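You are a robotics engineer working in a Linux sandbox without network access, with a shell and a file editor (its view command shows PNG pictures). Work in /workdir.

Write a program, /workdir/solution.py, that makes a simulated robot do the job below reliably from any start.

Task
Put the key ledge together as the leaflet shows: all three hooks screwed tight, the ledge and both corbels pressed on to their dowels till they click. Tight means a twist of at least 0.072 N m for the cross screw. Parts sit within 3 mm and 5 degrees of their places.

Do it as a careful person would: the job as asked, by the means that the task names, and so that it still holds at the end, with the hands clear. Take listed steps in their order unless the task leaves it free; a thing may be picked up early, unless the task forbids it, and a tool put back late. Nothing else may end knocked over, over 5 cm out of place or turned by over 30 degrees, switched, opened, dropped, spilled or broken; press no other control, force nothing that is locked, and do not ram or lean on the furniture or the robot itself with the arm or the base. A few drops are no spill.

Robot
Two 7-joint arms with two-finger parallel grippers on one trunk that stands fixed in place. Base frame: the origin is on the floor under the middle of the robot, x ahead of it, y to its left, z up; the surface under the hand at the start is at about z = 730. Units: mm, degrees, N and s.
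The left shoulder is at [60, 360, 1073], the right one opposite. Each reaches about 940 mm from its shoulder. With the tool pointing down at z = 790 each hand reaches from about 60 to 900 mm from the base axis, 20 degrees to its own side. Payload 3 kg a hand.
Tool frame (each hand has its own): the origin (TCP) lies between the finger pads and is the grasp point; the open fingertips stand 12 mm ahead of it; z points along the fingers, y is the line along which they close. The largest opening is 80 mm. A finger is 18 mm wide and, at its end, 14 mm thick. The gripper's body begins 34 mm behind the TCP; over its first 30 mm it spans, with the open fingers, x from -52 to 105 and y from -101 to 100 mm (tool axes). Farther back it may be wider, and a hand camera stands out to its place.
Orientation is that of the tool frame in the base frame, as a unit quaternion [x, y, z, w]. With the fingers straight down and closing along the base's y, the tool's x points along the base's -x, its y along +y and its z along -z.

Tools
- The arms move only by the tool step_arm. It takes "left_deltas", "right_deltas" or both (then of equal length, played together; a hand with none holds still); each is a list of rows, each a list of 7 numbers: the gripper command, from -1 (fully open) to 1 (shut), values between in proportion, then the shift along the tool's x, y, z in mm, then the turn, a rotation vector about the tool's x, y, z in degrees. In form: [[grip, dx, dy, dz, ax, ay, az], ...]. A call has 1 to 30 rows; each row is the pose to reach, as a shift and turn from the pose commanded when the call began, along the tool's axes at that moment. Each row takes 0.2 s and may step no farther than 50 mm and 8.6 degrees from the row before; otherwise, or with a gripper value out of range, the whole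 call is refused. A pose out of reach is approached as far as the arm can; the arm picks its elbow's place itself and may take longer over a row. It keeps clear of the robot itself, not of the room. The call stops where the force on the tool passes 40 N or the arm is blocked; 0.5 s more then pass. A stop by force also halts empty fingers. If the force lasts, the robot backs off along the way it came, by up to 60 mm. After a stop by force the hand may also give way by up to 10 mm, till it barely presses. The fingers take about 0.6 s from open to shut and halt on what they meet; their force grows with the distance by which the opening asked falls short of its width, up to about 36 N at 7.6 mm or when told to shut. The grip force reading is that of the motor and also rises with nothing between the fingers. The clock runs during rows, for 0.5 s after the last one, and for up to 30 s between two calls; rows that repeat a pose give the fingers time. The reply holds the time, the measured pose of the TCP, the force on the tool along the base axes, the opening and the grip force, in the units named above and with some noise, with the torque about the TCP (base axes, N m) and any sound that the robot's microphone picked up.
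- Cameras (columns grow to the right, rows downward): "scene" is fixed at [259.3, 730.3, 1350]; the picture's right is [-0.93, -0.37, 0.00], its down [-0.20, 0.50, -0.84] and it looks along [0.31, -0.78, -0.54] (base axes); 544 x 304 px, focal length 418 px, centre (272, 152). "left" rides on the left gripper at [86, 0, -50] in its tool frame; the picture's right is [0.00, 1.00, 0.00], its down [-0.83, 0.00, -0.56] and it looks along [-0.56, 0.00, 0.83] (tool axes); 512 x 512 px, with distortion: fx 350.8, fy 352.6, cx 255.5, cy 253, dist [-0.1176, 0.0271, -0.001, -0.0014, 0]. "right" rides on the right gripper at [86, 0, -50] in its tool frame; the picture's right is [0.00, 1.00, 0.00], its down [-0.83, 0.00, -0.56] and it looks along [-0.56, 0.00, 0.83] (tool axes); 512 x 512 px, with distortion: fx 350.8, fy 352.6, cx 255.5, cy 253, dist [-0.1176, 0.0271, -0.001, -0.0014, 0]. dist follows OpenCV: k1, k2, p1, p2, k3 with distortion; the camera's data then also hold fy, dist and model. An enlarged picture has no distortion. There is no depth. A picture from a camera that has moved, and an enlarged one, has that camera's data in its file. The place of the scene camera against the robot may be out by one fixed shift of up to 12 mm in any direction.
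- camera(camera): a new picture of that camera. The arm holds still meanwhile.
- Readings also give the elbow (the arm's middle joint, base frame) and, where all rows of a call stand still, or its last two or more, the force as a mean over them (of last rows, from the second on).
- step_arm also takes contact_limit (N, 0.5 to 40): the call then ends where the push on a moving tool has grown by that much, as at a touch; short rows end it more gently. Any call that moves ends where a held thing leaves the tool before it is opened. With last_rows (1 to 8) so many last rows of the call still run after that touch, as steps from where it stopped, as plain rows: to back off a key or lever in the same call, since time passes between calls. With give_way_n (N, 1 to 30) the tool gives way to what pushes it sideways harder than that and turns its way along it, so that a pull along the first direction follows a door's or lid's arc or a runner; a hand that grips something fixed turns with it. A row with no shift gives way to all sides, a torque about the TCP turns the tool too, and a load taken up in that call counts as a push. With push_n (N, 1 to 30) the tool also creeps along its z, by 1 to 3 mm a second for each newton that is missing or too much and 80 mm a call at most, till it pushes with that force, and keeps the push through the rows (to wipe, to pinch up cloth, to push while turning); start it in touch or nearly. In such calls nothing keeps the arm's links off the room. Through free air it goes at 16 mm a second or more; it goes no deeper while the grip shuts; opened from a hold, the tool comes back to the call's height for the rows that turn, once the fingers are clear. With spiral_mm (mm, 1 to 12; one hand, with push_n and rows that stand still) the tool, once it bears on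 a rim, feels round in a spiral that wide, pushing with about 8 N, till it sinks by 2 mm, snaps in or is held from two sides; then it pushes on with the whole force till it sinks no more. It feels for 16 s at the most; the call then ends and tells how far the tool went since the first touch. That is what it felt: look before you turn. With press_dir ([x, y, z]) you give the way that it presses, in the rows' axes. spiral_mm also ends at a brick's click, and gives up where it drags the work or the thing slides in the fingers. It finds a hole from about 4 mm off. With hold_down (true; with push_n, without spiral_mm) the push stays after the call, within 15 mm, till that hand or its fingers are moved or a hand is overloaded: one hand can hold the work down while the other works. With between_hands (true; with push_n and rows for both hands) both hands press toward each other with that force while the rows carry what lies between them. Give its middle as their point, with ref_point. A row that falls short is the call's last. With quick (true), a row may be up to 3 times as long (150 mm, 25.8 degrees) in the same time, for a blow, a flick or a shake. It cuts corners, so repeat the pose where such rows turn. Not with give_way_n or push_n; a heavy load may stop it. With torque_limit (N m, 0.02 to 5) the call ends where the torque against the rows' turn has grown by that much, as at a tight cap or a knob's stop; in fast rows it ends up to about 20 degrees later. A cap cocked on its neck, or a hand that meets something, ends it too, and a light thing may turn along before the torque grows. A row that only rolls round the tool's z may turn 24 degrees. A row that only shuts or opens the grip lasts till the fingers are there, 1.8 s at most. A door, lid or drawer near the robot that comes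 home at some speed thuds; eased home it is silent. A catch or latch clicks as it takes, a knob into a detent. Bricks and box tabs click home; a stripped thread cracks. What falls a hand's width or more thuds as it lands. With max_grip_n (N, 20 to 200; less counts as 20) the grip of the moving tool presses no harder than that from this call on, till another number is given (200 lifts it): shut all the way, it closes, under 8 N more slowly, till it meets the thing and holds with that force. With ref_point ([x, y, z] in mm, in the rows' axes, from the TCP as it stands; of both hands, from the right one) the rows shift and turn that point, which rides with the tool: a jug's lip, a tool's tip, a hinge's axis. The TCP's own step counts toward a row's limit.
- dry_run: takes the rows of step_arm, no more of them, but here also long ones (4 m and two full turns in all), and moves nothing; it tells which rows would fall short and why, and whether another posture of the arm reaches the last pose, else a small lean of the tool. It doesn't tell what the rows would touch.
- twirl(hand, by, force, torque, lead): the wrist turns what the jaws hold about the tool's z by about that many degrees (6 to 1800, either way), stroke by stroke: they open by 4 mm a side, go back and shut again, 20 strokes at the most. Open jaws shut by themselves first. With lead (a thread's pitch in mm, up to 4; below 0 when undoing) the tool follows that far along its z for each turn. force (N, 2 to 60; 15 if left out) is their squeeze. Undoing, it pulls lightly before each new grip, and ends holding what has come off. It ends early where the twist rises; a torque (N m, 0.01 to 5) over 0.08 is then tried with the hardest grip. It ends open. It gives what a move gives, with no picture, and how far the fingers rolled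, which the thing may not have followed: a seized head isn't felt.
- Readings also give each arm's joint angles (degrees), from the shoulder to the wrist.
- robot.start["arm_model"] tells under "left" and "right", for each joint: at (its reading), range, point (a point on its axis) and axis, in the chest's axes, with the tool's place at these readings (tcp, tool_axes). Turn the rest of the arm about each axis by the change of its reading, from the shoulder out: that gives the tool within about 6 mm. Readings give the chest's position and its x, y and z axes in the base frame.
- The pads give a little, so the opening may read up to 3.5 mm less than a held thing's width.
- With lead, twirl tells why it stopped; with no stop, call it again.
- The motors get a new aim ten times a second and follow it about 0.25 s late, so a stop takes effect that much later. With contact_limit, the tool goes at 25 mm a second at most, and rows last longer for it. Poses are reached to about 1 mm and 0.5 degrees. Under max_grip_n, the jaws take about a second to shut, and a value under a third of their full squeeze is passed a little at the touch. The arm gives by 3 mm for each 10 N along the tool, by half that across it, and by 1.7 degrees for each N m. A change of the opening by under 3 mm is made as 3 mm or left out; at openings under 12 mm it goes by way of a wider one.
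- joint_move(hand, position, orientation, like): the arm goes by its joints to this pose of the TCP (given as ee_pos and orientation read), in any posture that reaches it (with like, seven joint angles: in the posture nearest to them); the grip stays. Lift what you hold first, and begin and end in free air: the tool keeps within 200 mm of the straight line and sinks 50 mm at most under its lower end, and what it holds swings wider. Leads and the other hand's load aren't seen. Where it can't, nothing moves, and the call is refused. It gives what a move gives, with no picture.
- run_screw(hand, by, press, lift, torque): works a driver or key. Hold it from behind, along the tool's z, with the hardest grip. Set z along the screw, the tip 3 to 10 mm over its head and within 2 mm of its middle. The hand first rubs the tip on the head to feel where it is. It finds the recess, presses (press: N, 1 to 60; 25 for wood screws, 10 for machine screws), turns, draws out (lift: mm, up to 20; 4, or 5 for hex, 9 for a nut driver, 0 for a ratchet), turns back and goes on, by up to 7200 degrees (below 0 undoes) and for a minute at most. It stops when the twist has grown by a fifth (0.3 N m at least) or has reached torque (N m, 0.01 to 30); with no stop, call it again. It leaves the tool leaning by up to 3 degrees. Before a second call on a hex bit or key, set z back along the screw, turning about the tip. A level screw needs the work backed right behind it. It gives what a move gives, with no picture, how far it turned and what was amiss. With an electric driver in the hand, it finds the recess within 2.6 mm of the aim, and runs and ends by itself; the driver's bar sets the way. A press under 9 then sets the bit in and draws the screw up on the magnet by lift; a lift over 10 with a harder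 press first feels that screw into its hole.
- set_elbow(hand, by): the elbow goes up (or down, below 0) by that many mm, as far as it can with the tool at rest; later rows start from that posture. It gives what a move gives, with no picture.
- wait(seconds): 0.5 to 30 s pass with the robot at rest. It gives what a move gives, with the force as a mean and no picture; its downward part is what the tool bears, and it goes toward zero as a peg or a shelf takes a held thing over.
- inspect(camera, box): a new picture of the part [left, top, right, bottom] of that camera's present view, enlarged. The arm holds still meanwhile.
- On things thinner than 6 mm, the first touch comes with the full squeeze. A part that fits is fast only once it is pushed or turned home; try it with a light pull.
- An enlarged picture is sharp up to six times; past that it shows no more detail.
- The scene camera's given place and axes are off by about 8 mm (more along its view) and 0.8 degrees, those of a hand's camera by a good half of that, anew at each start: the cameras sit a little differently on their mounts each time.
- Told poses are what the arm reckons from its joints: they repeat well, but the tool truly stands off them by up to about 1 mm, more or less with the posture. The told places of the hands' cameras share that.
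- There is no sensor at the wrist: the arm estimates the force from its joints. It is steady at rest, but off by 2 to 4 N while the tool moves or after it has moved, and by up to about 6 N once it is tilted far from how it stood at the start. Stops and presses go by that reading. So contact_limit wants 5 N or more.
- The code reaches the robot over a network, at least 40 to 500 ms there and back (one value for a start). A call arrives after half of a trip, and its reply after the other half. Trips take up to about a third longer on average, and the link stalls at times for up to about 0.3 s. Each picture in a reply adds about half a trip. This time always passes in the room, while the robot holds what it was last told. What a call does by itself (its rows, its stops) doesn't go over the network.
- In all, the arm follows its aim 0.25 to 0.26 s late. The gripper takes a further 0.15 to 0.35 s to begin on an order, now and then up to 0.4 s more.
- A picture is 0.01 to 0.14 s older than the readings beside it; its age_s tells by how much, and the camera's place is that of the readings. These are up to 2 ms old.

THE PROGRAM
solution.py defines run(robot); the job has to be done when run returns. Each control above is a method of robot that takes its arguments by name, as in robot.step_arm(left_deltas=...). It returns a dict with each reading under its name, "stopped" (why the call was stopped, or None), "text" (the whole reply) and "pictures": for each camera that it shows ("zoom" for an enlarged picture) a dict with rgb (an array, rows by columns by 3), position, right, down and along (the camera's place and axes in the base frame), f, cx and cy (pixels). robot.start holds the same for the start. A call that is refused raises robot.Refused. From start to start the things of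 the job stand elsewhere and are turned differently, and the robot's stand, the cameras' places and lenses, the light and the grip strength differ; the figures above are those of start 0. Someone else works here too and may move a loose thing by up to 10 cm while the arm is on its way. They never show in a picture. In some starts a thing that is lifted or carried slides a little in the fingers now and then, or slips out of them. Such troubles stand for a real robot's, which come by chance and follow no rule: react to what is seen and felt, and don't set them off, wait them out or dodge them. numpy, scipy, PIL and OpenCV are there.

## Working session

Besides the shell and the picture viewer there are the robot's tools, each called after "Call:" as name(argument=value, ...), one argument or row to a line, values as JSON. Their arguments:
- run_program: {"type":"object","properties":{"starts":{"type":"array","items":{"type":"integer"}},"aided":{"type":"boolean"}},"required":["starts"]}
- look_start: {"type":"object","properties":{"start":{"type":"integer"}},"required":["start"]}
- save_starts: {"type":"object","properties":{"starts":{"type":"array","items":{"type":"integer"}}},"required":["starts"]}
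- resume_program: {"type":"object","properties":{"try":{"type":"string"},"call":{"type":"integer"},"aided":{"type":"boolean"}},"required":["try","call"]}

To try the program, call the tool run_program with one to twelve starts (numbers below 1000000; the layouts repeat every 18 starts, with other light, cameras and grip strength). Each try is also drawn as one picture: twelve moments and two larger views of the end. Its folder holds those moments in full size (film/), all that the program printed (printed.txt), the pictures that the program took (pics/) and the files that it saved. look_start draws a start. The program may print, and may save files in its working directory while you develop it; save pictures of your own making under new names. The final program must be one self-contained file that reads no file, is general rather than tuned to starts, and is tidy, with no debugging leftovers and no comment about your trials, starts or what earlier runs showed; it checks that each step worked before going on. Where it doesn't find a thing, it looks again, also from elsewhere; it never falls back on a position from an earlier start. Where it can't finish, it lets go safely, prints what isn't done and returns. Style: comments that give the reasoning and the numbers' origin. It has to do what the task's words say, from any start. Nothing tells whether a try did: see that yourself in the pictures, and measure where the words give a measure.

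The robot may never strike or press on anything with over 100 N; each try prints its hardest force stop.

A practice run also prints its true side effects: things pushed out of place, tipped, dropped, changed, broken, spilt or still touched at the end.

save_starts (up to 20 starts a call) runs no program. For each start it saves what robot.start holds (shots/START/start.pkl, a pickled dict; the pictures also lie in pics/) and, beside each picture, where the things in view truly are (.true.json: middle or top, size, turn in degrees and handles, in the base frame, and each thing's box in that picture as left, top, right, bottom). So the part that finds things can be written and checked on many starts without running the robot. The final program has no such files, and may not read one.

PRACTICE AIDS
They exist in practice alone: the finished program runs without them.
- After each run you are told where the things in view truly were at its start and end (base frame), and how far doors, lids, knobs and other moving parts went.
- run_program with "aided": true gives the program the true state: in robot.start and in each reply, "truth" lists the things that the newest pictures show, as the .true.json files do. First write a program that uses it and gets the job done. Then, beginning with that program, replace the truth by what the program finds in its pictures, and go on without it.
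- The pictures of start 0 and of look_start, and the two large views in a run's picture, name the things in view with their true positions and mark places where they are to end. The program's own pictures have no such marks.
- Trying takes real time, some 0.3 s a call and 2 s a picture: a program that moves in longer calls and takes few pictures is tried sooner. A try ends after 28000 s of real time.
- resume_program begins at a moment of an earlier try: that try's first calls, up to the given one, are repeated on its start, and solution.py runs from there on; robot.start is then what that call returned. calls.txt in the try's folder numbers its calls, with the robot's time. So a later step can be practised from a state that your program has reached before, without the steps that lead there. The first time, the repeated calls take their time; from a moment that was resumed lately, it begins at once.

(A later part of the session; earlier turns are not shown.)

```bash
cd /workdir; cat src/g_plan.py src/h_work.py
```

```text
# ------------------------------------------------------------------- planning

SPARE = 6       # mm between each open finger and the part
RELAY_COST = 5  # of setting a part down and taking it anew, in the units of Hand.strain
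# Where on the pad (tool x and z) a pinch may lie, and how much less that is liked than its middle.
PAD_SPOTS = ((0, 2, 0), (0, 5, 0.3), (0, 8, 0.8), (-6, 9, 2.5), (6, 9, 2.5))
PALM_POINTS = PALM.skin[(PALM.skin[:, 2] > -110) | (np.arange(len(PALM.skin)) % 4 == 0)]
WRIST_BALL = 62 * unit([p for p in product((-1, 0, 1), repeat=3) if any(p)])

Grasps = namedtuple('Grasps', 'tools widths costs')
Leg = namedtuple('Leg', 'hand grasp width source target last')


@cache
def grasps_of(kind):
    """The tool poses (in the part's frame) from which the hand can pinch a kind of part."""
    skin = kind.shape.skin[::1 + len(kind.shape.skin) // 500]
    found = []
    for pinch, flip, turn, (aside, depth, cost) in product(
            kind.pinches, (0,) if kind.turned else (0, 180), range(0, 360, 5 if kind.turned else 10), PAD_SPOTS):
        R = swing(Y, np.array(pinch.axis, float)) @ rot(Y, turn) @ rot(Z, flip)
        tool = frame(pinch.point - R @ (aside, 0, depth), R)
        local = apply(inv(tool), skin)
        if (all(shape.distance(local - pose[:3, 3]).min() > 0 for shape, pose in fingers_at(frame(), pinch.width + 2))
                and PALM.distance(local).min() > 3):
            found.append((tool, pinch.width, pinch.cost + cost))
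    return Grasps(*map(np.array, zip(*found)))


def finger_points(*gaps):
    return np.vstack([apply(pose, shape.skin) for gap in gaps for shape, pose in fingers_at(frame(), gap)])


def crowding(tools, width, relief):
    """How near to other things the hand comes at these poses; infinite where it would touch them."""
    fingers = apply_each(tools, finger_points(width, width + 2 * SPARE))
    cost = np.where(relief.room(fingers, 1) > 0.5, 0.0, np.inf)
    free = cost == 0
    fingers, palm = fingers[free], apply_each(tools[free], PALM_POINTS)
    cost[free] = (np.where(relief.room(palm, 4) > 2, 0, np.inf) + np.clip(2 - relief.room(palm, 9) / 6, 0, 2)
                  + 2 * (relief.room(fingers, 4) < 0.5) + np.clip(1 - relief.room(fingers, 1) / 2.5, 0, 1))
    return cost


def twins(kind, pose):
    """The poses in which a part is the same to the hand as in this one."""
    if not kind.turned:
        return [pose]
    standing = abs(pose[2, 2]) > 0.8
    level = spun(pose, Y if standing else np.cross(pose[:3, 2], Z))
    return [level @ frame(R=rot(Z, turn)) for turn in range(0, 360, 15 if standing else 180)]


class Station:
    """A place of a part, with what each grasp costs each hand there and the best of its poses for that."""

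    def __init__(self, kind, poses, hands, relief, fuss=lambda tools: 0):
        grasps = grasps_of(kind)
        self.poses = np.array(poses)
        tools = self.poses[:, None] @ grasps.tools
        costs = np.full((len(hands),) + tools.shape[:2], np.inf)
        down = tools[..., 2, 2] < 0
        costs[:, down] = [hand.strain(tools[down]) + fuss(tools[down]) for hand in hands]
        for width in set(grasps.widths):
            chosen = (costs.min(axis=0) < np.inf) & (grasps.widths == width)
            costs[:, chosen] += crowding(tools[chosen], width, relief)
        for cost, hand in zip(costs, hands):
            wrists = hand.wrist(tools[cost < np.inf])[0]
            cost[cost < np.inf] += np.where(relief.room(wrists[:, None] + WRIST_BALL, 9) > 10, 0, np.inf)
        self.costs, self.choice = costs.min(axis=1), costs.argmin(axis=1)

    def pose(self, h, g):
        return self.poses[self.choice[h, g]]


def relays(kind, spots, hands, relief):
    """Stations at which a part can be set down to take it anew, in any of its steady rests."""
    for spot, rest in product(spots, kind.rests[:{HOOKS: 4, CORBELS: 4, SCREWS: 2}.get(kind, 1)]):
        for yaw in [0] if kind.turned and abs(rest[2]) == 1 else range(0, 360, 30):
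            R = resting(rest, yaw)
            pose = relief.settle(kind.shape, frame(spot - R @ kind.shape.middle, R))
            # Where the fingers meet the ground first, a broad part may drop the last 3 mm.
            yield Station(kind, twins(kind, pose if kind.turned else shifted(pose, 3 * Z)), hands, relief)


def legs(kind, start, goal, hands, stops):
    """First legs of the ways from start to goal, the best first. stops() gives the
    relays, which are worked out only if there is no easy direct way."""
    grasps = grasps_of(kind)
    stations, onward = [goal], goal.costs[None]
    if (start.costs + grasps.costs + goal.costs).min() > RELAY_COST + 3:
        stations += stops()
        costs = np.array([station.costs for station in stations])
        rest = np.r_[0, np.full(len(stations) - 1, np.inf)]  # of the way on from each station
        for _ in range(3):
            best = (costs + rest[:, None, None]).min(axis=0)
            rest[1:] = RELAY_COST + (costs[1:] + grasps.costs + best).min(axis=(1, 2))
        onward = costs + rest[:, None, None]
    totals = start.costs + grasps.costs + onward.min(axis=0)
    for h, g in zip(*np.unravel_index(np.argsort(totals, axis=None), totals.shape)):
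        if totals[h, g] == np.inf:
            return
        station = stations[onward[:, h, g].argmin()]
        yield Leg(hands[h], grasps.tools[g], grasps.widths[g], start.pose(h, g), station.pose(h, g), station is goal)


# ------------------------------------------------------- moving and looking about

# Survey views of a hand: the point looked at (on the mat, y toward the hand's side), yaw, lean, distance.
# The first four cover that side of the table, the last three show the back board from close by.
SURVEY = ((-40, 300, 0, -10, 330), (0, 300, 80, -10, 330), (-110, 120, 60, -5, 320), (-110, 120, -60, -5, 320),
          (-10, 110, -70, 0, 190), (-10, 110, 70, 0, 190), (-10, 80, 0, 15, 260))
FINE = (3, 2, 1.5, 1, 0.7, 0.5)  # search widths for enlarged pictures


class Scout:
    """Moves the hands about the bench and keeps the knowledge of it up to date."""

    def __init__(self, robot):
        readings = dict(robot.start)
        self.hands = self.left, self.right = [Hand(robot, name, readings) for name in ('left', 'right')]
        self.bench = None

    def other(self, hand):
        return self.right if hand is self.left else self.left

    # ---- moving

    def level_for(self, hand, stops):
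        """The height at which the hand, with its load, clears everything on its way through the stops."""
        relief = self.bench.relief(hand.load)
        body = [PALM_POINTS, finger_points(hand.gap)]
        if hand.load:
            body.append(apply(hand.hold, hand.load.shape.skin[::7]))
        poses = np.array([hand.aim] + hand.path(stops, 10, 5))
        points = np.hstack([apply_each(poses, np.vstack(body)), hand.wrist(poses)[0][:, None] + WRIST_BALL])
        # Things may stand where they aren't known to: an empty hand stays above the tallest,
        # a load, which shouldn't have far to fall, above the hooks.
        floor = self.bench.mat[2, 3] + (45 if hand.load else 75)
        room = np.minimum(relief.room(points, 9) - 10, points[..., 2].min(axis=1) - floor)
        return (poses[:, 2, 3] - room).max()

    def travel(self, hand, goal):
        """Up, over and down to the goal; by way of the table's front if the leaflet is in the way."""
        stops, level = [goal], self.level_for(hand, [goal])
        if level > max(hand.aim[2, 3], goal[2, 3]) + 90:
            detour = [shifted(hand.aim, -130 * X), shifted(goal, -130 * X), goal]
            if self.level_for(hand, detour) < level - 30:
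                stops, level = detour, self.level_for(hand, detour)
        if level > 1150:
            raise Trouble(f'the {hand.name} hand has no free way')
        raised = [shifted(stop, Z * max(level - stop[2, 3], 0)) for stop in [hand.aim] + stops]
        hand.move(*raised, goal, step=30 if hand.load else ROW_MM, settle=3)

    def park(self, hand):
        """On the hand's own side, out of the other's way and clear of the wall."""
        place = frame((380, max(hand.side * 440, self.bench.mat[1, 3] - 430), 1000), DOWN)
        if np.linalg.norm((hand.aim - place)[:3, 3]) > 30:
            self.travel(hand, place)

    def make_way(self, hand):
        self.park(self.other(hand))

    def back_off(self, hand, height=60):
        hand.move(shifted(hand.aim, height * way_out(hand.aim)), step=20, settle=3)

    def go_and_look(self, hand, target, distance, yaw, lean):
        """Brings the camera before a point; tells whether it could."""
        self.make_way(hand)
        for tool in hand.viewpoints(target, distance, yaw, lean)[:12]:
            if self.bench.relief(hand.load).room(apply(tool, PALM_POINTS), 9) > 25 and hand.can_reach(tool):
                self.travel(hand, tool)
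                return True
        return False

    def free_hand(self, point):
        return min(self.hands, key=lambda hand: np.linalg.norm(point - hand.shoulder) + 400 * bool(hand.load))

    # ---- the first look

    def first_look(self):
        """Finds the back board from high above."""
        for x, y in ((420, 0), (520, -120), (520, 120)):
            for hand in sorted(self.hands, key=lambda hand: -hand.side * y):
                hand.move(frame((x, y + hand.side * 190, 1090), DOWN), settle=3)
            views = [hand.picture() for hand in self.hands]
            board = find_board(views, TABLE)
            if board is not None:
                return board, views
        raise Trouble("the back board isn't in sight")

    def tour(self, hand, stops):
        return [hand.picture() for x, y, yaw, lean, distance in stops
                if self.go_and_look(hand, apply(self.bench.mat, (x, hand.side * y, 15)), distance, yaw, lean)]

    def calibrate(self, hand, views):
        """Finds how the camera truly sits on the hand, together with the back board's pose: the views
        agree on the board only with the right mount, and the finger pads tie the camera to the TCP."""
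        hand.open(24)
        pads = [hand.zoom(apply(hand.pose, box_corners((-9, 9), (-24, 24), (-6, 12))), 2)]
        hand.open(70)
        pads += [hand.zoom(apply(hand.pose, box_corners((-9, 9), (35 * side, 49 * side), (-6, 12))), 4)
                 for side in (1, -1)]
        for close_ups, slack, reaches in (([], [5, 5, 8, 1, 1, 1, 5, 5, 2, 1], [10, 10, 8, 6, 4, 3, 2, 1, 1]),
                                          (pads, [3, 3, 3, 0.5, 0.5, 0.5, 3, 3, 3, 1], [2, 2, 1.5, 1, 0.7, 0.5, 0.3])):
            board = lambda x, start=self.bench.board: shifted(start @ frame(R=rot(Z, x[9])), x[6:9])
            mount = lambda x, start=hand.mount: start @ nudge(x)
            sights = [(view, BOARD, lambda x, tool=view.tool: (board(x), tool @ mount(x)), view.fingers)
                      for view in views]
            sights += [(view, PADS[side], lambda x, at=side * view.gap / 2: (frame(at * Y), mount(x)), ())
                       for view in close_ups for side in (1, -1)]
            x, tally = fit(sights, slack, reaches)
            self.bench.board, hand.mount = board(x), mount(x)
        shares = tally[:len(views), 0] / np.maximum(tally[:len(views), 1], 1)
        DEBUG('calibrated', hand.name, self.bench.board[:3, 3], hand.mount[:3, 3], shares)
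        if len(views) < 5 or np.sort(shares)[1] < 0.55:
            hand.mount = hand.told_mount
            raise Trouble(f"the {hand.name} camera's views of the back board disagree")
        for view in views:
            view.mount = hand.mount

    def survey(self):
        """Finds the mat and everything on it, and calibrates both hand cameras on the way."""
        board, first = self.first_look()
        bench = self.bench = Bench(board, board)
        bench.leaflet = board @ frame((170, 0, -MAT_HEIGHT))
        self.right.arm.wall = board[1, 3] - SIDE_WALL
        views, wide = [], list(first)
        for hand, overview in zip(self.hands[::-1], first[::-1]):
            seen = self.tour(hand, SURVEY)
            self.calibrate(hand, seen)
            overview.mount = hand.mount
            views, wide = views + seen, wide + seen[:4]
        bench.mat = refine(views, MAT, bench.board, [3, 3, 1, 0.01, 0.01, 0.3], [5, 3, 2, 1.5], bench.flat()[1:]).pose
        mat = bench.mat
        # The ledge and the screwdriver are kept between chocks.
        ledge = refine(views, LEDGE, mat @ frame((120, 0, 0)), [2, 8, 1, 0.1, 1, 0.5], [8, 5, 3, 2, 1.5], bench.flat())
        driver = search(wide[2:6], DRIVER, [mat @ frame((-4, -290, 12), resting(DRIVERS.rests[0], yaw + flip))
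                                            for yaw in range(-9, 10, 3) for flip in (0, 180)], grid(30, 3), 3.5)
        driver = refine(wide[2:6], DRIVER, driver, [3, 3, 2, 1, 1, 2], [4, 3, 2, 1.5], bench.flat())
        leaflet = search(wide, LEAFLET, [mat @ frame((185, 0, -MAT_HEIGHT), rot(Z, yaw)) for yaw in range(-6, 7, 2)],
                         grid(20, 4, [X])[:, None].repeat(71, 1).reshape(-1, 3) + np.tile(grid(140, 4, [Y]), (11, 1)),
                         5, [(LEDGE, ledge.pose)])
        bench.leaflet = refine(wide, LEAFLET, leaflet, [4, 4, 0.5, 0.1, 0.1, 1], [6, 4, 3, 2], [(LEDGE, ledge.pose)]).pose
        bench.parts = [Part(kind, match.pose if match.share > 0.5 else None)
                       for kind, match in ((LEDGES, ledge), (DRIVERS, driver))]
        bench.parts += [Part(kind) for kind in [HOOKS] * 3 + [SCREWS] * 3 + [CORBELS] * 2]
        self.seek(views)

    # ---- finding things again

    def close_ups(self, spot, kind):
        hand = self.free_hand(spot)
        around = spot + box_corners(*[(-8 - kind.shape.size / 2, 8 + kind.shape.size / 2)] * 3)
        return [hand.zoom(around, 2) for yaw in (-50, 50)
                if self.go_and_look(hand, spot, 170 + kind.shape.size / 2, yaw, 10)]

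    def seek(self, views, near=None):
        """Looks for the lost parts in the views: near a point, or else about the mat and then all over the table."""
        bench = self.bench
        table = np.mgrid[-360:260:3, -470:480:3, 0:1].reshape(3, -1).T
        by_mat = np.all(np.abs(table[:, :2]) < np.divide(MAT_SIZE, 2) + 75, axis=1)
        table = apply(bench.mat, table)
        for area in (table[by_mat], table) if near is None else [table[np.linalg.norm((table - near)[:, :2], axis=1) < 220]]:
            wanted = [part.kind for part in bench.parts if part.lost]
            if not (wanted and views and len(area)):
                return
            # A screw may lie on the plate of a mounted hook, so only its curl hides things.
            hooks = [part for part in bench.parts if part.kind is HOOKS and part.seat is not None]
            flat = bench.flat() + [(HOOK, bench.place_of(hook)) for hook in hooks]
            tall = (bench.tall(*hooks, *(hand.load for hand in self.hands)) + [(LEAFLET, bench.leaflet)]
                    + [(CURL, bench.place_of(hook)) for hook in hooks])
            for kind, pose in find_parts(views, wanted, area, bench.ground(), flat, tall, self.close_ups):
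                part = next(part for part in bench.parts if part.lost and part.kind is kind)
                part.pose, part.lost = pose, False
                DEBUG('found', kind.name, apply(pose, kind.shape.middle), pose[2, :3])

    def review(self, views, near=None):
        """Holds what is known against new views: what isn't where it was counts as lost, and is looked for."""
        bench = self.bench
        self.locate_board(views)
        for part in bench.parts:
            if not part.lost and part.seat is None and all(hand.load is not part for hand in self.hands):
                match = refine(views, part.shape, part.pose, [1.5] * 6, [2, 1.5, 1], bench.solids(part))
                DEBUG('review', part.kind.name, part.pose[:3, 3], match.share, match.length)
                part.lost = match.share < 0.45 and match.length > 3 * part.shape.size
        self.seek(views, near)

    def look_round(self, point):
        hand = self.free_hand(point)
        point = np.r_[point[:2], self.bench.mat[2, 3] + 15]
        views = [hand.picture() for yaw, lean in ((-65, -5), (0, -15), (65, -5))
                 if self.go_and_look(hand, point, 290, yaw, lean)]
        self.review(views, point)

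    def look_everywhere(self, turn):
        """The survey's wide views, with more toward the table's front, from other sides with each turn."""
        stops = [(x, y, yaw + 25 * (turn % 3 - 1), lean, distance) for x, y, yaw, lean, distance in
                 SURVEY[:4] + ((-220, 300, -45, -15, 330), (-220, 100, 45, -15, 330), (40, 90, 0, -15, 300))]
        self.review([view for hand in self.hands if not hand.load for view in self.tour(hand, stops)])

    def locate_board(self, views, near=None):
        """Fits the back board anew, best about the point near: it lies loose, and the arm's error differs from place to place."""
        bench = self.bench
        others = bench.tall(*(hand.load for hand in self.hands)) + [
            (hand.load.shape, hand.pose @ hand.hold) for hand in self.hands if hand.load]
        about = None if near is None else frame(near)
        match = refine(views, BOARD, bench.board, [2, 2, 1, 0.1, 0.1, 0.4], FINE[:-1], others, about)
        if match.length > 300 and match.share < 0.55:
            poses = [bench.board @ frame(R=rot(Z, yaw)) for yaw in np.arange(-30, 31, 2)]
            board = search(views, BOARD, poses, grid(110, 5), 7, others)
            match = refine(views, BOARD, board, [5, 5, 1, 0.1, 0.1, 2], (8, 6, 4) + FINE[:-1], others)
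            if match.share < 0.55:
                raise Trouble("the back board isn't where it was")
        DEBUG('board', match.pose[:3, 3] - bench.board[:3, 3], heading(match.pose[:, 0]), match.share, match.length)
        bench.board = match.pose

    def sight(self, hand, part, pose, slack):
        """The fit of a part that is expected at a pose, in a new enlarged picture."""
        view = hand.zoom(apply(pose, part.shape.corners), 12)
        others = self.bench.solids(part, hand.load)
        match = refine([view], part.shape, pose, slack, FINE, others)
        if match.share < 0.75:
            turns = [frame(pose[:3, 3], rot(Z, yaw) @ pose[:3, :3]) for yaw in np.arange(-3, 4) * 250 / part.shape.size]
            found = search([view], part.shape, turns, grid(10, 1), 1.5, others)
            match = max(match, refine([view], part.shape, found, slack, FINE, others), key=worth)
        DEBUG('sight', part.kind.name, match.pose[:3, 3] - pose[:3, 3], turn_vector(match.pose @ inv(pose)), match.share, view=view, show=[(part.shape, match.pose)])
        return match
```

```bash
cd /workdir; cat src/i_carry.py
```

```text
# ------------------------------------------------------------------- carrying

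def way_out(tool):
    """Up, as far as the pads allow: a part slides from between them without touching."""
    return unit(Z - tool[2, 1] * tool[:3, 1])


def squared(hold, grasp):
    """Closing pads centre a part and turn its pinched faces flat to them."""
    pinch = hold @ grasp
    return frame(pinch[:3, 3] * (1, 0, 1), swing(pinch[:3, 1], Y) @ pinch[:3, :3]) @ inv(grasp)


class Porter(Scout):
    """Picks parts up and sets them down."""

    def __init__(self, robot):
        super().__init__(robot)
        self.leg = None   # the last one begun
        self.failed = []  # legs that ended in trouble

    def station(self, part, pose, **options):
        return Station(part.kind, twins(part.kind, pose), self.hands, self.bench.relief(part), **options)

    def next_leg(self, part, goal):
        """The best first leg of a part's way to a station that the arm can really do."""
        relief = self.bench.relief(part)
        poses = twins(part.kind, part.pose)
        if part.kind is LEDGES:
            # Between its chocks the ledge can tip toward the robot by 10 degrees, which brings the wrist 40 mm nearer.
            back = unit(np.cross(Z, part.pose[:3, 1]) * np.sign(part.pose[1, 1]))
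            foot = frame(part.pose[:3, 3] + 8 * back)
            poses += [foot @ frame(R=rot(np.cross(Z, back), tip)) @ inv(foot) @ part.pose for tip in (5, 10)]
        start = Station(part.kind, poses, self.hands, relief, lambda tools: 8 * np.abs(tools[:, 2, 1]))
        stops = lambda: list(relays(part.kind, self.bench.free_spots(part), self.hands, relief))
        return self.reachable(legs(part.kind, start, goal, self.hands, stops), part)

    def reachable(self, offers, part):
        """The first of the legs on offer that isn't like a failed one and that its arm can do."""
        shunned = [(leg.hand, leg.source @ leg.grasp) for leg in self.failed]
        fresh = (leg for leg in islice(offers, 600)
                 if not any(hand is leg.hand and turn_between(leg.source @ leg.grasp, tool) < 15
                            and np.linalg.norm((leg.source @ leg.grasp - tool)[:3, 3]) < 40 for hand, tool in shunned))
        for leg in islice(fresh, 60):
            source, target = leg.source @ leg.grasp, leg.target @ leg.grasp
            if leg.hand.can_reach(shifted(source, 70 * Z), source, shifted(source, 70 * Z), shifted(target, 70 * Z), target):
                DEBUG('leg', leg.hand.name, leg.last, lean_of(source), lean_of(target), leg.grasp[:3, 3])
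                self.make_way(leg.hand)
                return leg
            DEBUG('unreachable', leg.hand.name)
        self.failed = []
        raise Trouble(f'no grasp is free for the {part.kind.name}')

    def grip(self, part, leg):
        """Takes hold of a part as planned. Gives False if it lies too differently for that plan."""
        hand, before = leg.hand, part.pose
        tool = leg.source @ leg.grasp
        hand.open()
        self.travel(hand, shifted(tool, max(45, 0.4 * part.shape.size) * way_out(tool) - 20 * tool[:3, 2]))
        match = self.sight(hand, part, before, [4, 4, 0.7, 1, 1, 4] if self.is_level(part) else [4, 4, 1.5, 3, 3, 4])
        if match.share < 0.55:
            part.lost = True
            raise Trouble(f"the {part.kind.name} isn't where it was")
        part.pose = spun(match.pose, before[:3, 1]) if part.kind.turned else match.pose
        if self.is_level(part):
            part.pose = self.levelled(part)
        change = part.pose @ inv(before)
        if np.linalg.norm((change @ tool - tool)[:3, 3]) > 4 or turn_between(part.pose, before) > 6:
            return False
        tool = change @ tool
        tipped = angle(leg.source[:3, 2], before[:3, 2]) > 1
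        hand.open(leg.width + 2 * SPARE + 24 * tipped)
        hand.move(shifted(tool, 30 * way_out(tool)), step=25)
        hand.trim(shifted(tool, 30 * way_out(tool)), 0.6, 2)
        if hand.touch(-30 * way_out(tool), 8, 4) and hand.pose[2, 3] - tool[2, 3] > 2:
            raise Trouble(f'the fingers met something beside the {part.kind.name}')
        hand.shut()
        hand.load, hand.leg = part, leg._replace(source=change @ leg.source)
        hand.hold = squared(inv(hand.pose) @ hand.leg.source, leg.grasp)
        DEBUG('gripped', hand.name, hand.gap, leg.width, hand.pose[:3, 3] - tool[:3, 3], 'lean', lean_of(tool), hand.read('force'))
        if not hand.holding:
            raise Trouble(f"the fingers didn't get the {part.kind.name}")
        return True

    def levelled(self, part):
        """The part's pose, tipped to the nearest of its rests."""
        down = max((part.pose[:3, :3] @ unit(rest) for rest in part.kind.rests), key=lambda down: -down[2])
        if part.kind.turned and abs(part.pose[2, 2]) < 0.8:
            return part.pose
        middle = frame(apply(part.pose, part.shape.middle))
        return middle @ frame(R=swing(down, -Z)) @ inv(middle) @ part.pose

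    def is_level(self, part):
        return turn_between(part.pose, self.levelled(part)) < 4

    def fetch(self, part, goal):
        """Gets a part into a hand from which it can go to a station, setting it down on the way if need be."""
        for _ in range(7):
            leg = self.leg = self.next_leg(part, goal)
            if self.grip(part, leg):
                self.back_off(leg.hand, 25)
                if leg.last:
                    return leg.hand
                self.put(leg.hand, leg.target)
        raise Trouble(f"the {part.kind.name} couldn't be turned as needed")

    def measure_load(self, hand):
        """A load may have slid or turned between the pads."""
        part = hand.load
        if not hand.holding:
            raise Trouble(f'the {part.kind.name} is no longer in the hand')
        view = hand.zoom(apply(hand.pose @ hand.hold, part.shape.corners), 12)
        fitted = lambda start: refine([view], part.shape, start, [2, 0.3, 2, 0.5, 3, 0.5], FINE + (0.4,), about=view.tool)
        match = fitted(view.tool @ hand.hold)
        if match.share < 0.93:
            # The lines that lie along the pads fit even after a slide, so a fair share proves little.
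            poses = [view.tool @ frame(R=rot(Y, turn)) @ hand.hold for turn in np.arange(-7, 8) * min(5, 350 / part.shape.size)]
            slid = fitted(search([view], part.shape, poses, grid(14, 1, view.tool[:3, [0, 2]].T), 1.5))
            if slid.share > match.share + 0.08 and slid.length > 0.7 * match.length:
                match = slid
        hold = inv(view.tool) @ match.pose
        DEBUG('load', part.kind.name, (hold @ inv(hand.hold))[:3, 3], turn_vector(hold @ inv(hand.hold)), match.share, hand.gap, view=view, show=[(part.shape, match.pose)])
        if match.share < (0.5 if part.kind in (LEDGES, DRIVERS) else 0.68):
            raise Trouble(f"the {part.kind.name} doesn't sit in the hand as it should")
        # The camera looks along the ledge and sees neither end, so it tells only a large slide.
        if part.kind is not LEDGES or turn_between(hold, hand.hold) > 3 or abs((hold @ inv(hand.hold))[2, 3]) > 3:
            hand.hold = spun(hold, hand.hold[:3, 1]) if part.kind.turned else hold

    def release(self, hand, height=60):
        part = hand.load
        part.pose = hand.pose @ hand.hold
        hand.open(hand.leg.width + 2 * SPARE)
        hand.load = None
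        self.back_off(hand, height)

    def put(self, hand, target, measure=True):
        """Sets the load down on the table, by touch."""
        part = hand.load
        self.travel(hand, shifted(target @ inv(hand.hold), 28 * Z))
        if measure:
            self.measure_load(hand)
            hand.move(shifted(target @ inv(hand.hold), 28 * Z))
        if not hand.touch(-21 * Z, 7, 3):
            hand.touch(-14 * Z, 5, 0.7)
        DEBUG('put', part.kind.name, (hand.pose @ hand.hold - target)[:3, 3], hand.read('force'))
        self.release(hand)
        part.pose = self.bench.ground().settle(part.shape, self.levelled(part))
```

```bash
cd /workdir; cat src/j_job.py
```

```text
# -------------------------------------------------------------------- the job

SCREW_TORQUE = 0.15
PRESS_FORCE = 28     # push fits take 24 N at the most
MOST_STEPS, MOST_TURNS = 50, 7  # the job has 14 steps; the rest is for trying again
HANDLE_GRASP = frame((0, 0, DRIVER_BALANCE), rot(Y, -90))
BUTT_GRASP = frame((0, 0, DRIVER_BUTT + 33), rot(Z, 180))  # the butt rests against the palm

HOOK_SEATS = [frame((x, y, BOARD_TOP - POCKET_DEPTH)) for x, y in POCKETS]
SCREW_SEATS = [frame(hole) for hole in SCREW_HOLES]
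SEATS = {HOOKS: HOOK_SEATS, SCREWS: SCREW_SEATS, CORBELS: [frame((*seat, BOARD_TOP)) for seat in CORBEL_SEATS],
         LEDGES: [frame((*LEDGE_SEAT, BOARD_TOP))]}


def handover_pose(worker):
    """Of the screwdriver between the hands: its butt points up toward the hand that works it."""
    z = unit((0, -worker.side, -1))
    y = -worker.side * X
    return frame((520, -80 * worker.side, 890) - DRIVER_BALANCE * z, np.array([np.cross(y, z), y, z]).T)


def crookedness(tools, place, kind):
    """A push fit goes home only under a straight push: from an upright hand, midway between the dowels."""
    return (lean_of(tools) / 25) ** 2 + (np.linalg.norm((tools - place)[:, :2, 3], axis=1) / (kind.shape.size / 8)) ** 2


class Job(Porter):

    def __init__(self, robot):
        super().__init__(robot)
        self.tight = set()
        self.focus = None  # the part being worked on
        self.driver_home = None
        self.driver_out = False
        self.silent = {}   # parts that were pressed on without a click, and how often they were pressed again

    def parts(self, kind):
        return [part for part in self.bench.parts if part.kind is kind]

    def on_seat(self, kind, seat):
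        return next((part for part in self.parts(kind)
                     if part.seat is not None and np.linalg.norm((part.seat - seat)[:2, 3]) < 10), None)

    # ---- mounting

    def next_part(self, kind, turn):
        """A loose part and a free seat. Both are paired from left to right, which keeps the ways short."""
        loose = sorted((part for part in self.parts(kind) if part.seat is None and not part.lost),
                       key=lambda part: -part.pose[1, 3])
        seats = [seat for seat in SEATS[kind] if not self.on_seat(kind, seat)]
        if not loose:
            raise Trouble(f'no loose {kind.name} is in sight')
        return loose[turn % len(loose)], seats[turn % len(loose)]

    def bring(self, part, seat, hover):
        """Fetches a part and holds it near its seat, shifted by hover (board axes).
        Gives the hand, and the seat with the turn that suits it."""
        bench = self.bench
        self.focus = part

        def fuss(tools):
            """An upright hand sees the seat best and presses straightest. From
            behind a hook's curl the camera sees neither its plate nor its hole."""
            if part.kind in (CORBELS, LEDGES):
                return crookedness(tools, bench.board @ seat, part.kind)
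            return np.where(tools[:, :3, 0] @ bench.board[:3, 0] < 0, np.inf, (lean_of(tools) / 25) ** 2)

        hand = self.fetch(part, self.station(part, bench.board @ seat, fuss=fuss))
        seat = spun(seat, (inv(bench.board) @ hand.leg.target)[:3, 1])
        tool = lambda shift: bench.board @ shifted(seat, shift) @ inv(hand.hold)
        self.travel(hand, tool(hover + 20 * Z))
        views = []
        for stop in (hover, hover * Z):
            views.append(hand.picture())
            self.locate_board(views, apply(bench.board, seat[:3, 3]))
            self.measure_load(hand)
            if bench.relief(part).room(apply(tool(0 * Z), finger_points(hand.gap))) < -1 or lean_of(tool(0 * Z)) > 60:
                raise Trouble(f'the {part.kind.name} has slid too far in the fingers')
            hand.move(shifted(tool(stop), Z * max(hand.aim[2, 3] - tool(stop)[2, 3], 0)), tool(stop), step=12, settle=3)
        return hand, seat

    def lower(self, hand, target, start, end, step=0.7):
        """Lets the load down on its target from height start till it touches; gives its height then."""
        tool = target @ inv(hand.hold)
        hand.move(shifted(tool, start * Z), step=8)
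        hand.trim(tool)
        miss = hand.pose[:3, 3] - tool[:3, 3]
        hand.touch((end - start) * Z, 5, step)
        hand.call('wait', seconds=0.5)
        DEBUG('lowered', miss, hand.pose[:3, 3] - tool[:3, 3], hand.read('force'))
        return hand.pose[2, 3] - tool[2, 3]

    def misfit(self, hand, part, seat, slack):
        """The pose of a part against its seat, as the hand sees it from where it is and from a side."""
        bench = self.bench
        views, middle = [], apply(bench.board @ seat, part.shape.middle)
        swung = (frame(middle, rot(Z, turn)) @ frame(-middle) @ hand.aim for turn in (75, -75))
        for tool in (None, min(swung, key=hand.strain)):
            if tool is not None:
                self.travel(hand, tool)
            self.locate_board([hand.picture()], middle)
            view = hand.zoom(apply(bench.board @ seat, part.shape.corners), 12)
            view.tool = inv(bench.board) @ view.tool  # the arm's error differs between the two
            views.append(view)
        others = [(shape, inv(bench.board) @ pose) for shape, pose in bench.solids(part)]
        match = max((refine(views, part.shape, start, slack, reaches, others)
                     for start, reaches in ((seat, FINE[1:]), (shifted(seat, 2 * Z), (4,) + FINE))), key=lambda match: match.share)
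        DEBUG('misfit', part.kind.name, (inv(seat) @ match.pose)[:3, 3], turn_vector(inv(seat) @ match.pose), match.share, view=views[1], show=[(part.shape, match.pose)])
        part.pose, part.lost = bench.board @ match.pose, match.share < 0.6
        if part.lost:
            raise Trouble(f"the {part.kind.name} isn't at its seat")
        return inv(seat) @ match.pose

    def mount_hook(self, turn):
        """The pocket is only 0.6 mm larger than the hook all round. So the hook goes in tipped, its lowest
        corner about 2 mm from both walls; it is slid into the pocket's corner and then falls flat."""
        hook, seat = self.next_part(HOOKS, turn)
        side = np.copysign(1, hook.pose[1, 3])  # the hand leans toward its own shoulder
        corner, inward = np.array([-HOOK_END, side * HOOK_SIDE, 0]), np.array([1.7, -side * 1.4, 0])
        tipped = lambda share: seat @ frame(corner + share * inward, rot(Y, -6) @ rot(X, -side * 10)) @ frame(-corner)
        hand, _ = self.bring(hook, tipped(1), 14 * Z)
        for share in (1, 1.9, 2.8):
            height = self.lower(hand, self.bench.board @ tipped(share), 6, -3)
            if height < 0.7 * POCKET_DEPTH:
                break
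            hand.move(shifted(hand.aim, 3 * Z))
        hand.move(shifted(self.bench.board @ tipped(-0.9) @ inv(hand.hold), height * Z), step=1)
        self.release(hand, 45)
        misfit = self.misfit(hand, hook, seat, (2, 2, 2, 4, 4, 3))
        # With one end on the rim it would be tipped by 3.6 degrees.
        if misfit[2, 3] > 1.3 or angle(misfit[:3, 2], Z) > 1.8 or np.linalg.norm(misfit[:2, 3]) > 2:
            raise Trouble("the hook isn't down in its pocket")
        hook.seat = seat

    def hole_seen(self, hand, seat):
        """The seat of a screw as the hook's hole shows it, for the hook has some play in its pocket."""
        bench = self.bench
        hook = self.on_seat(HOOKS, seat @ frame(-HOOK_HOLE * np.linalg.inv(seat[:3, :3]) @ X))
        place = bench.place_of(hook)
        view = hand.zoom(apply(place, box_corners((-6, 24), (-9, 9), (0, HOOK_PLATE))), 8)
        others = [(hand.load.shape, view.tool @ hand.hold)] if hand.load else []
        match = refine([view], HOOK, place, [1.5, 1.5, 0.5, 0.2, 0.2, 1], FINE[1:] + (0.4,), others)
        DEBUG('hole', (match.pose - place)[:3, 3], match.share, view=view, show=[(HOOK, match.pose)] + others)
        if match.share < 0.5:
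            hook.pose, hook.seat = place, None
            raise Trouble('a hook has left its pocket')
        hole = (HOOK_HOLE, 0, HOOK_PLATE)
        return shifted(bench.board @ seat, apply(match.pose, hole) - apply(place, hole)), view

    def insert_screw(self, turn):
        screw, seat = self.next_part(SCREWS, turn)
        hand, seat = self.bring(screw, seat, (SCREW_DROP + 10) * Z)
        target, _ = self.hole_seen(hand, seat)
        for _ in range(5):
            if self.lower(hand, target, SCREW_DROP + 3, -4) < SCREW_DROP - 6:
                break
            # The tip stands on the plate. As both are at one height, one picture tells how far it is from the hole.
            self.measure_load(hand)
            hole, view = self.hole_seen(hand, seat)
            tip = apply(view.tool, hand.hold[:3, 3])
            seen = view.on_level(view.project(tip), hole[2, 3] + SCREW_DROP)[0]
            target = shifted(hole, (tip - seen) * (1, 1, 0))
            DEBUG('tip', seen - hole[:3, 3])
            self.back_off(hand, 4)
        else:
            raise Trouble("the screw doesn't find its hole")
        self.release(hand, 45)
        misfit = self.misfit(hand, screw, seat, (1, 1, 2, 1, 1, 0.01))
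        if np.linalg.norm(misfit[:2, 3]) > 3 or misfit[2, 3] > 4:
            raise Trouble("the screw isn't in its hole")
        screw.seat = seat

    def press(self, hand, force, way=24):
        hand.play([shifted(hand.aim, -k * Z) for k in range(1, way + 1)], contact_limit=force)

    def press_on(self, kind, turn):
        """Presses a corbel or the ledge on to its dowels till it clicks."""
        part, seat = self.next_part(kind, turn)
        # The ledge passes the corbels with 1 mm to spare, so it comes in from behind.
        hand, seat = self.bring(part, seat, (DOWEL_HEIGHT + 8) * Z + 14 * X * (kind is LEDGES))
        target, clicks = self.bench.board @ seat, hand.clicks
        height = lambda: (hand.pose @ hand.hold - target)[2, 3]
        if self.lower(hand, target, DOWEL_HEIGHT + 3, -1, 1.2) > DOWEL_HEIGHT / 2:
            self.press(hand, PRESS_FORCE / 2)  # the dowels' tapered ends draw the loose board into line
            DEBUG('nudged', height())
        if height() > DOWEL_HEIGHT / 2:
            hand.play([hand.aim] * 3, push_n=PRESS_FORCE, spiral_mm=6, press_dir=list(hand.aim[:3, :3].T @ -Z))
            DEBUG('spiralled', height())
        if hand.clicks == clicks and height() > DOWEL_HEIGHT / 2:
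            raise Trouble(f"the {kind.name} doesn't find its dowels")
        if hand.clicks == clicks:
            self.press(hand, PRESS_FORCE)
        DEBUG('pressed', (hand.pose @ hand.hold - target)[:3, 3], hand.read('force'), hand.clicks - clicks)
        self.release(hand, 45)
        if hand.clicks == clicks:
            misfit = self.misfit(hand, part, seat, (2, 2, 3, 2, 2, 2))
            if misfit[2, 3] > 4.5 or abs(misfit[0, 3]) > 3 or turn_between(misfit, frame()) > 4:
                raise Trouble(f"the {kind.name} isn't on its dowels")
            self.silent[part] = 0
        part.seat = seat

    def press_home(self, part, turn):
        """Takes a new, straight grip on a part that sits on its dowels without having clicked, and presses harder."""
        self.focus, place = part, self.bench.place_of(part)
        self.silent[part] += 1
        part.pose = place
        station = self.station(part, place, fuss=lambda tools: 4 * crookedness(tools, place, part.kind))
        leg = self.leg = self.reachable(legs(part.kind, station, station, self.hands, list), part)
        hand, clicks = leg.hand, leg.hand.clicks
        if not self.grip(part, leg):
            raise Trouble(f"the {part.kind.name} isn't at its seat")
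        try:
            self.press(hand, PRESS_FORCE + 3 * self.silent[part])
        finally:
            self.release(hand, 45)
        DEBUG('pressed home', hand.clicks - clicks)
        if hand.clicks > clicks:
            del self.silent[part]

    # ---- the screwdriver

    def hand_over(self, giver, taker, worker):
        """Passes the screwdriver between a hand that holds it by the side and the worker, which holds it from behind."""
        driver, place = giver.load, handover_pose(worker)
        grasp, giver_grasp = (BUTT_GRASP, HANDLE_GRASP) if taker is worker else (HANDLE_GRASP, BUTT_GRASP)
        self.park(taker)
        spin = spun(place, (place @ giver_grasp)[:3, 1] * np.sign(giver.hold[1, 1]))
        self.travel(giver, spin @ inv(giver.hold))
        self.measure_load(giver)
        giver.move(spin @ inv(giver.hold))
        taker.open()
        taker.move(place @ grasp @ frame(-160 * Z), place @ grasp @ frame(-70 * Z), settle=3)
        pose = spun(giver.pose @ giver.hold, place[:3, 1])
        view = taker.zoom(apply(pose, DRIVER.corners))
        match = refine([view], DRIVER, pose, [2, 2, 2, 1, 1, 1], (4,) + FINE, giver.body)
        DEBUG('handover', (match.pose - pose)[:3, 3], angle(match.pose[:3, 2], pose[:3, 2]), match.share, view=view, show=[(DRIVER, match.pose)])
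        if match.share < 0.45 or not giver.holding:
            raise Trouble("the screwdriver isn't seen in the other hand")
        pose = spun(match.pose, place[:3, 1])
        tool = pose @ grasp
        taker.move(tool @ frame(-40 * Z), step=15)
        taker.touch(40 * tool[:3, 2], 10, 4)
        DEBUG('taker at', (inv(tool) @ taker.pose)[:3, 3])
        taker.shut()
        taker.load, taker.leg = driver, giver.leg._replace(hand=taker, grasp=grasp, width=32)
        taker.hold = squared(inv(taker.pose) @ pose, grasp)
        DEBUG('taken', taker.gap, taker.read('force'), giver.read('force'))
        if not taker.holding:
            taker.load = None
            raise Trouble("the other hand didn't get the screwdriver")
        giver.open(60)
        giver.load = None
        giver.move(giver.aim @ frame(-110 * Z), step=25)
        self.park(giver)

    def driving_pose(self, hand, tip, point, twist=0):
        """The upright tool pose that puts the bit's tip (tool frame) at a point. The camera
        looks from the side, where no hook hides the screw."""
        tool = min((frame(point - upright(yaw) @ tip, upright(yaw)) for yaw in (-90, 90)), key=hand.strain)
        return frame(point, rot(Z, twist)) @ frame(-point) @ tool

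    def take_driver(self):
        """Has the screwdriver put into the hand that reaches all screws best, and gives that hand."""
        driver = self.focus = self.parts(DRIVERS)[0]
        holder = next((hand for hand in self.hands if hand.load is driver), None)
        self.driver_out = True
        if holder and holder.hold[2, 2] > 0.9:
            # Each stint of turning tips the handle a little farther between the pads; a new grip sets it straight.
            if np.linalg.norm(apply(holder.hold, DRIVER_TIP * Z)[:2]) > 4.5:
                self.hand_over(holder, self.other(holder), holder)
                self.hand_over(self.other(holder), holder, holder)
            return holder
        heads = [apply(self.bench.board, seat[:3, 3]) + SCREW_LENGTH * Z for seat in SCREW_SEATS]
        tip = (DRIVER_TIP - BUTT_GRASP[2, 3]) * Z
        # The right hand picks the screwdriver up, so the left gets it with less ado.
        worker = min(self.hands, key=lambda hand: (hand is self.right) * 1.0 + max(
            hand.strain(self.driving_pose(hand, tip, head + 20 * Z)) for head in heads))
        giver = self.other(worker)
        if not holder:
            if driver.lost:
                raise Trouble("the screwdriver isn't in sight")
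            if self.driver_home is None:
                self.driver_home = driver.pose
            place = handover_pose(worker)
            across = (place @ HANDLE_GRASP)[:3, :3]
            goal = Station(DRIVERS, [place], self.hands, self.bench.relief(driver), lambda tools: np.where(
                np.einsum('nij,ij->n', tools[:, :3, :3], across) > 1 + 2 * np.cos(np.radians(11)), 0, np.inf))
            goal.costs[self.hands.index(worker)] = np.inf
            holder = self.fetch(driver, goal)
        self.hand_over(holder, worker, worker)
        return worker

    def aim_driver(self, hand, seat, twist):
        """Sets the tip 8.5 mm over a seated screw's head; the head stands up to 5 mm higher."""
        bench = self.bench
        tip = lambda: apply(hand.hold, DRIVER_TIP * Z)
        over = lambda place, height, twist=0: self.driving_pose(
            hand, tip(), place[:3, 3] + Z * (SCREW_DROP + 4 + height), twist)
        self.travel(hand, over(bench.board @ seat, 45))
        self.measure_load(hand)
        self.locate_board([hand.picture()], apply(bench.board, seat[:3, 3]))
        hand.move(over(bench.board @ seat, 45), over(bench.board @ seat, 24), step=15, settle=3)
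        place, view = self.hole_seen(hand, seat)
        hook = bench.board @ frame(seat[:3, 3] + (-HOOK_HOLE, 0, SCREW_DROP - HOOK_PLATE))
        match = max((refine([view], SCREW, shifted(place, -sunk * Z), [0.5, 0.5, 1.5, 0.5, 0.5, 0.01], FINE[2:] + (0.3,),
                            [(HOOK, hook), (BOARD, bench.board), (DRIVER, view.tool @ hand.hold)])
                     for sunk in (0, 2.5, 5)), key=lambda match: match.share)
        DEBUG('head', (match.pose - place)[:3, 3], match.share, 'tip', tip(), view=view, show=[(SCREW, match.pose)])
        if match.share < 0.5:
            screw = self.on_seat(SCREWS, seat)
            screw.pose, screw.seat, screw.lost = place, None, True
            raise Trouble('a screw has left its hole')
        tool = over(place, 8.5, twist)
        hand.move(over(place, 24, twist), tool, step=8)
        hand.trim(tool)

    def tighten(self, turn):
        """A screw takes six turns, and one stint of run_screw makes about two. Each stint
        starts at another angle, as the bit is slow to find the recess from some."""
        n = next(n for n in range(len(SCREW_SEATS)) if n not in self.tight)
        for stint in range(9):
            hand = self.take_driver()
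            self.make_way(hand)
            self.aim_driver(hand, SCREW_SEATS[n], 22 * (stint % 3))
            reply = hand.call('run_screw', hand=hand.name, by=7200, press=10, lift=4, torque=SCREW_TORQUE)
            hand.aim = hand.pose
            tip = apply(inv(self.bench.board @ SCREW_SEATS[n]) @ hand.pose @ hand.hold, DRIVER_TIP * Z)
            DEBUG('driven', tip, attitude(hand.pose))
            hand.move(shifted(hand.aim, 30 * Z), step=6)
            hand.raise_elbow()
            # The twist must have risen with the head down on the plate; the bit then ends 2 mm over the plate.
            if 'twist has' in reply['text'] and tip[2] < SCREW_DROP + 4:
                self.tight.add(n)
                return
            if reply['stopped']:
                DEBUG('odd stop', reply['stopped'])
        raise Trouble("the screw doesn't get tight")

    def return_driver(self, turn):
        driver = self.focus = self.parts(DRIVERS)[0]
        home = self.driver_home
        hand = next((hand for hand in self.hands if hand.load is driver), None)
        if hand and hand.hold[2, 2] > 0.9:
            self.hand_over(hand, self.other(hand), hand)
            hand = self.other(hand)
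        if hand:
            self.put(hand, spun(hand.leg.source, hand.leg.source[:3, 1] * np.sign(hand.hold[1, 1])))
        elif driver.lost:
            raise Trouble("the screwdriver isn't in sight")
        at_home = lambda: np.linalg.norm((driver.pose - home)[:3, 3]) < 20 and angle(driver.pose[:3, 2], home[:3, 2]) < 12
        if not at_home():
            hand = self.fetch(driver, self.station(driver, home))
            self.put(hand, hand.leg.target)
        if hand:
            match = self.sight(hand, driver, driver.pose, [4, 4, 1.5, 3, 3, 4])
            driver.pose, driver.lost = match.pose, match.share < 0.5
        if driver.lost or not at_home():
            raise Trouble("the screwdriver isn't back in its place")
        self.driver_out = False

    # ---- the order of things

    def to_do(self):
        """What is left, in the leaflet's order, as pairs of words and the step that does one piece of it."""
        if self.bench is None or not self.bench.parts:
            return [('find the kit and put it together', lambda turn: self.survey())]
        loose = lambda kind: sum(part.seat is None for part in self.parts(kind))
        steps = [(loose(HOOKS), f'set {loose(HOOKS)} hook(s) into the pockets', self.mount_hook),
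                 (loose(SCREWS), f'put {loose(SCREWS)} screw(s) in', self.insert_screw),
                 (len(self.tight) < 3, f'tighten {3 - len(self.tight)} screw(s)', self.tighten),
                 *((tries < 3, f'press a {part.kind.name} home', partial(self.press_home, part))
                   for part, tries in self.silent.items()),
                 (loose(CORBELS), f'press {loose(CORBELS)} corbel(s) on', partial(self.press_on, CORBELS)),
                 (loose(LEDGES), 'press the ledge on', partial(self.press_on, LEDGES))]
        steps = [(words, step) for left, words, step in steps if left]
        if self.driver_out:
            steps.insert(int(bool(steps) and steps[0][1] == self.tighten), ('put the screwdriver back', self.return_driver))
        return steps

    def free_hands(self):
        """Gets the hands away from the work, and puts back what they hold but for the screwdriver."""
        for hand in self.hands:
            hand.aim = hand.pose
            part = hand.load
            if part and not hand.holding:
                part.pose, part.lost, hand.load = hand.pose @ hand.hold, True, None
            if not hand.load and hand.gap < 70:
                hand.open(max(hand.gap, hand.leg.width if hand.leg else 0) + 8)
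            if hand.pose[2, 3] < self.bench.mat[2, 3] + 130:
                with suppress(Trouble):
                    self.back_off(hand, 30 if hand.load else 60)
                hand.aim = hand.pose
        for hand in self.hands:
            if hand.load and hand.load.kind is not DRIVERS:
                self.put(hand, hand.leg.source, measure=False)

    def recover(self, turn):
        """Frees the hands and looks at the bench again."""
        where = [] if self.focus is None else [apply(self.focus.pose, self.focus.shape.middle)]
        where = [apply(hand.pose @ hand.hold, hand.load.shape.middle) for hand in self.hands
                 if hand.load and not hand.holding] + where
        self.free_hands()
        if where:
            self.look_round(where[0])
        if any(part.lost for part in self.bench.parts):
            self.look_everywhere(turn)
        for screw, seat in product(self.parts(SCREWS), SCREW_SEATS):  # it may have fallen into its hole
            if (screw.seat is None and not screw.lost and not self.on_seat(SCREWS, seat) and screw.pose[2, 2] > 0.95
                    and np.linalg.norm((screw.pose - self.bench.board @ seat)[:3, 3]) < 4):
                screw.seat = seat

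    def work(self):
        """Does step after step. After a trouble it looks round and tries again, in another way if there is one."""
        turn = 0
        for _ in range(MOST_STEPS):
            if turn > MOST_TURNS or not self.to_do():
                break
            try:
                if turn and self.bench and self.bench.parts:
                    self.recover(turn)
                self.leg = None
                self.to_do()[0][1](turn)
                turn, self.failed = 0, []
                DEBUG('DONE', self.to_do()[0][0] if self.to_do() else 'all')
            except Exception as trouble:
                print(f'Trouble: {trouble}.')
                DEBUG('TROUBLE', trouble, trouble=trouble)
                turn += 1
                if self.leg and not (isinstance(trouble, Slip) and turn < 3):  # a slip is seldom the grasp's fault
                    self.failed.append(self.leg)

    def clear_away(self):
        """Leaves the hands empty and clear of the work, whether the job is done or not."""
        if self.bench is None:
            return
        for _ in range(3):
            with suppress(Exception):
                self.free_hands()
                if any(hand.load for hand in self.hands):
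                    self.return_driver(0)
                for hand in self.hands:
                    self.park(hand)
                return


def run(robot):
    job = Job(robot)
    job.work()
    job.clear_away()
    left = [words for words, _ in job.to_do()] + [f'no click was heard from a {part.kind.name}' for part in job.silent]
    print('Not done: ' + '; '.join(left) + '.' if left else 'The key ledge is put together.')
```

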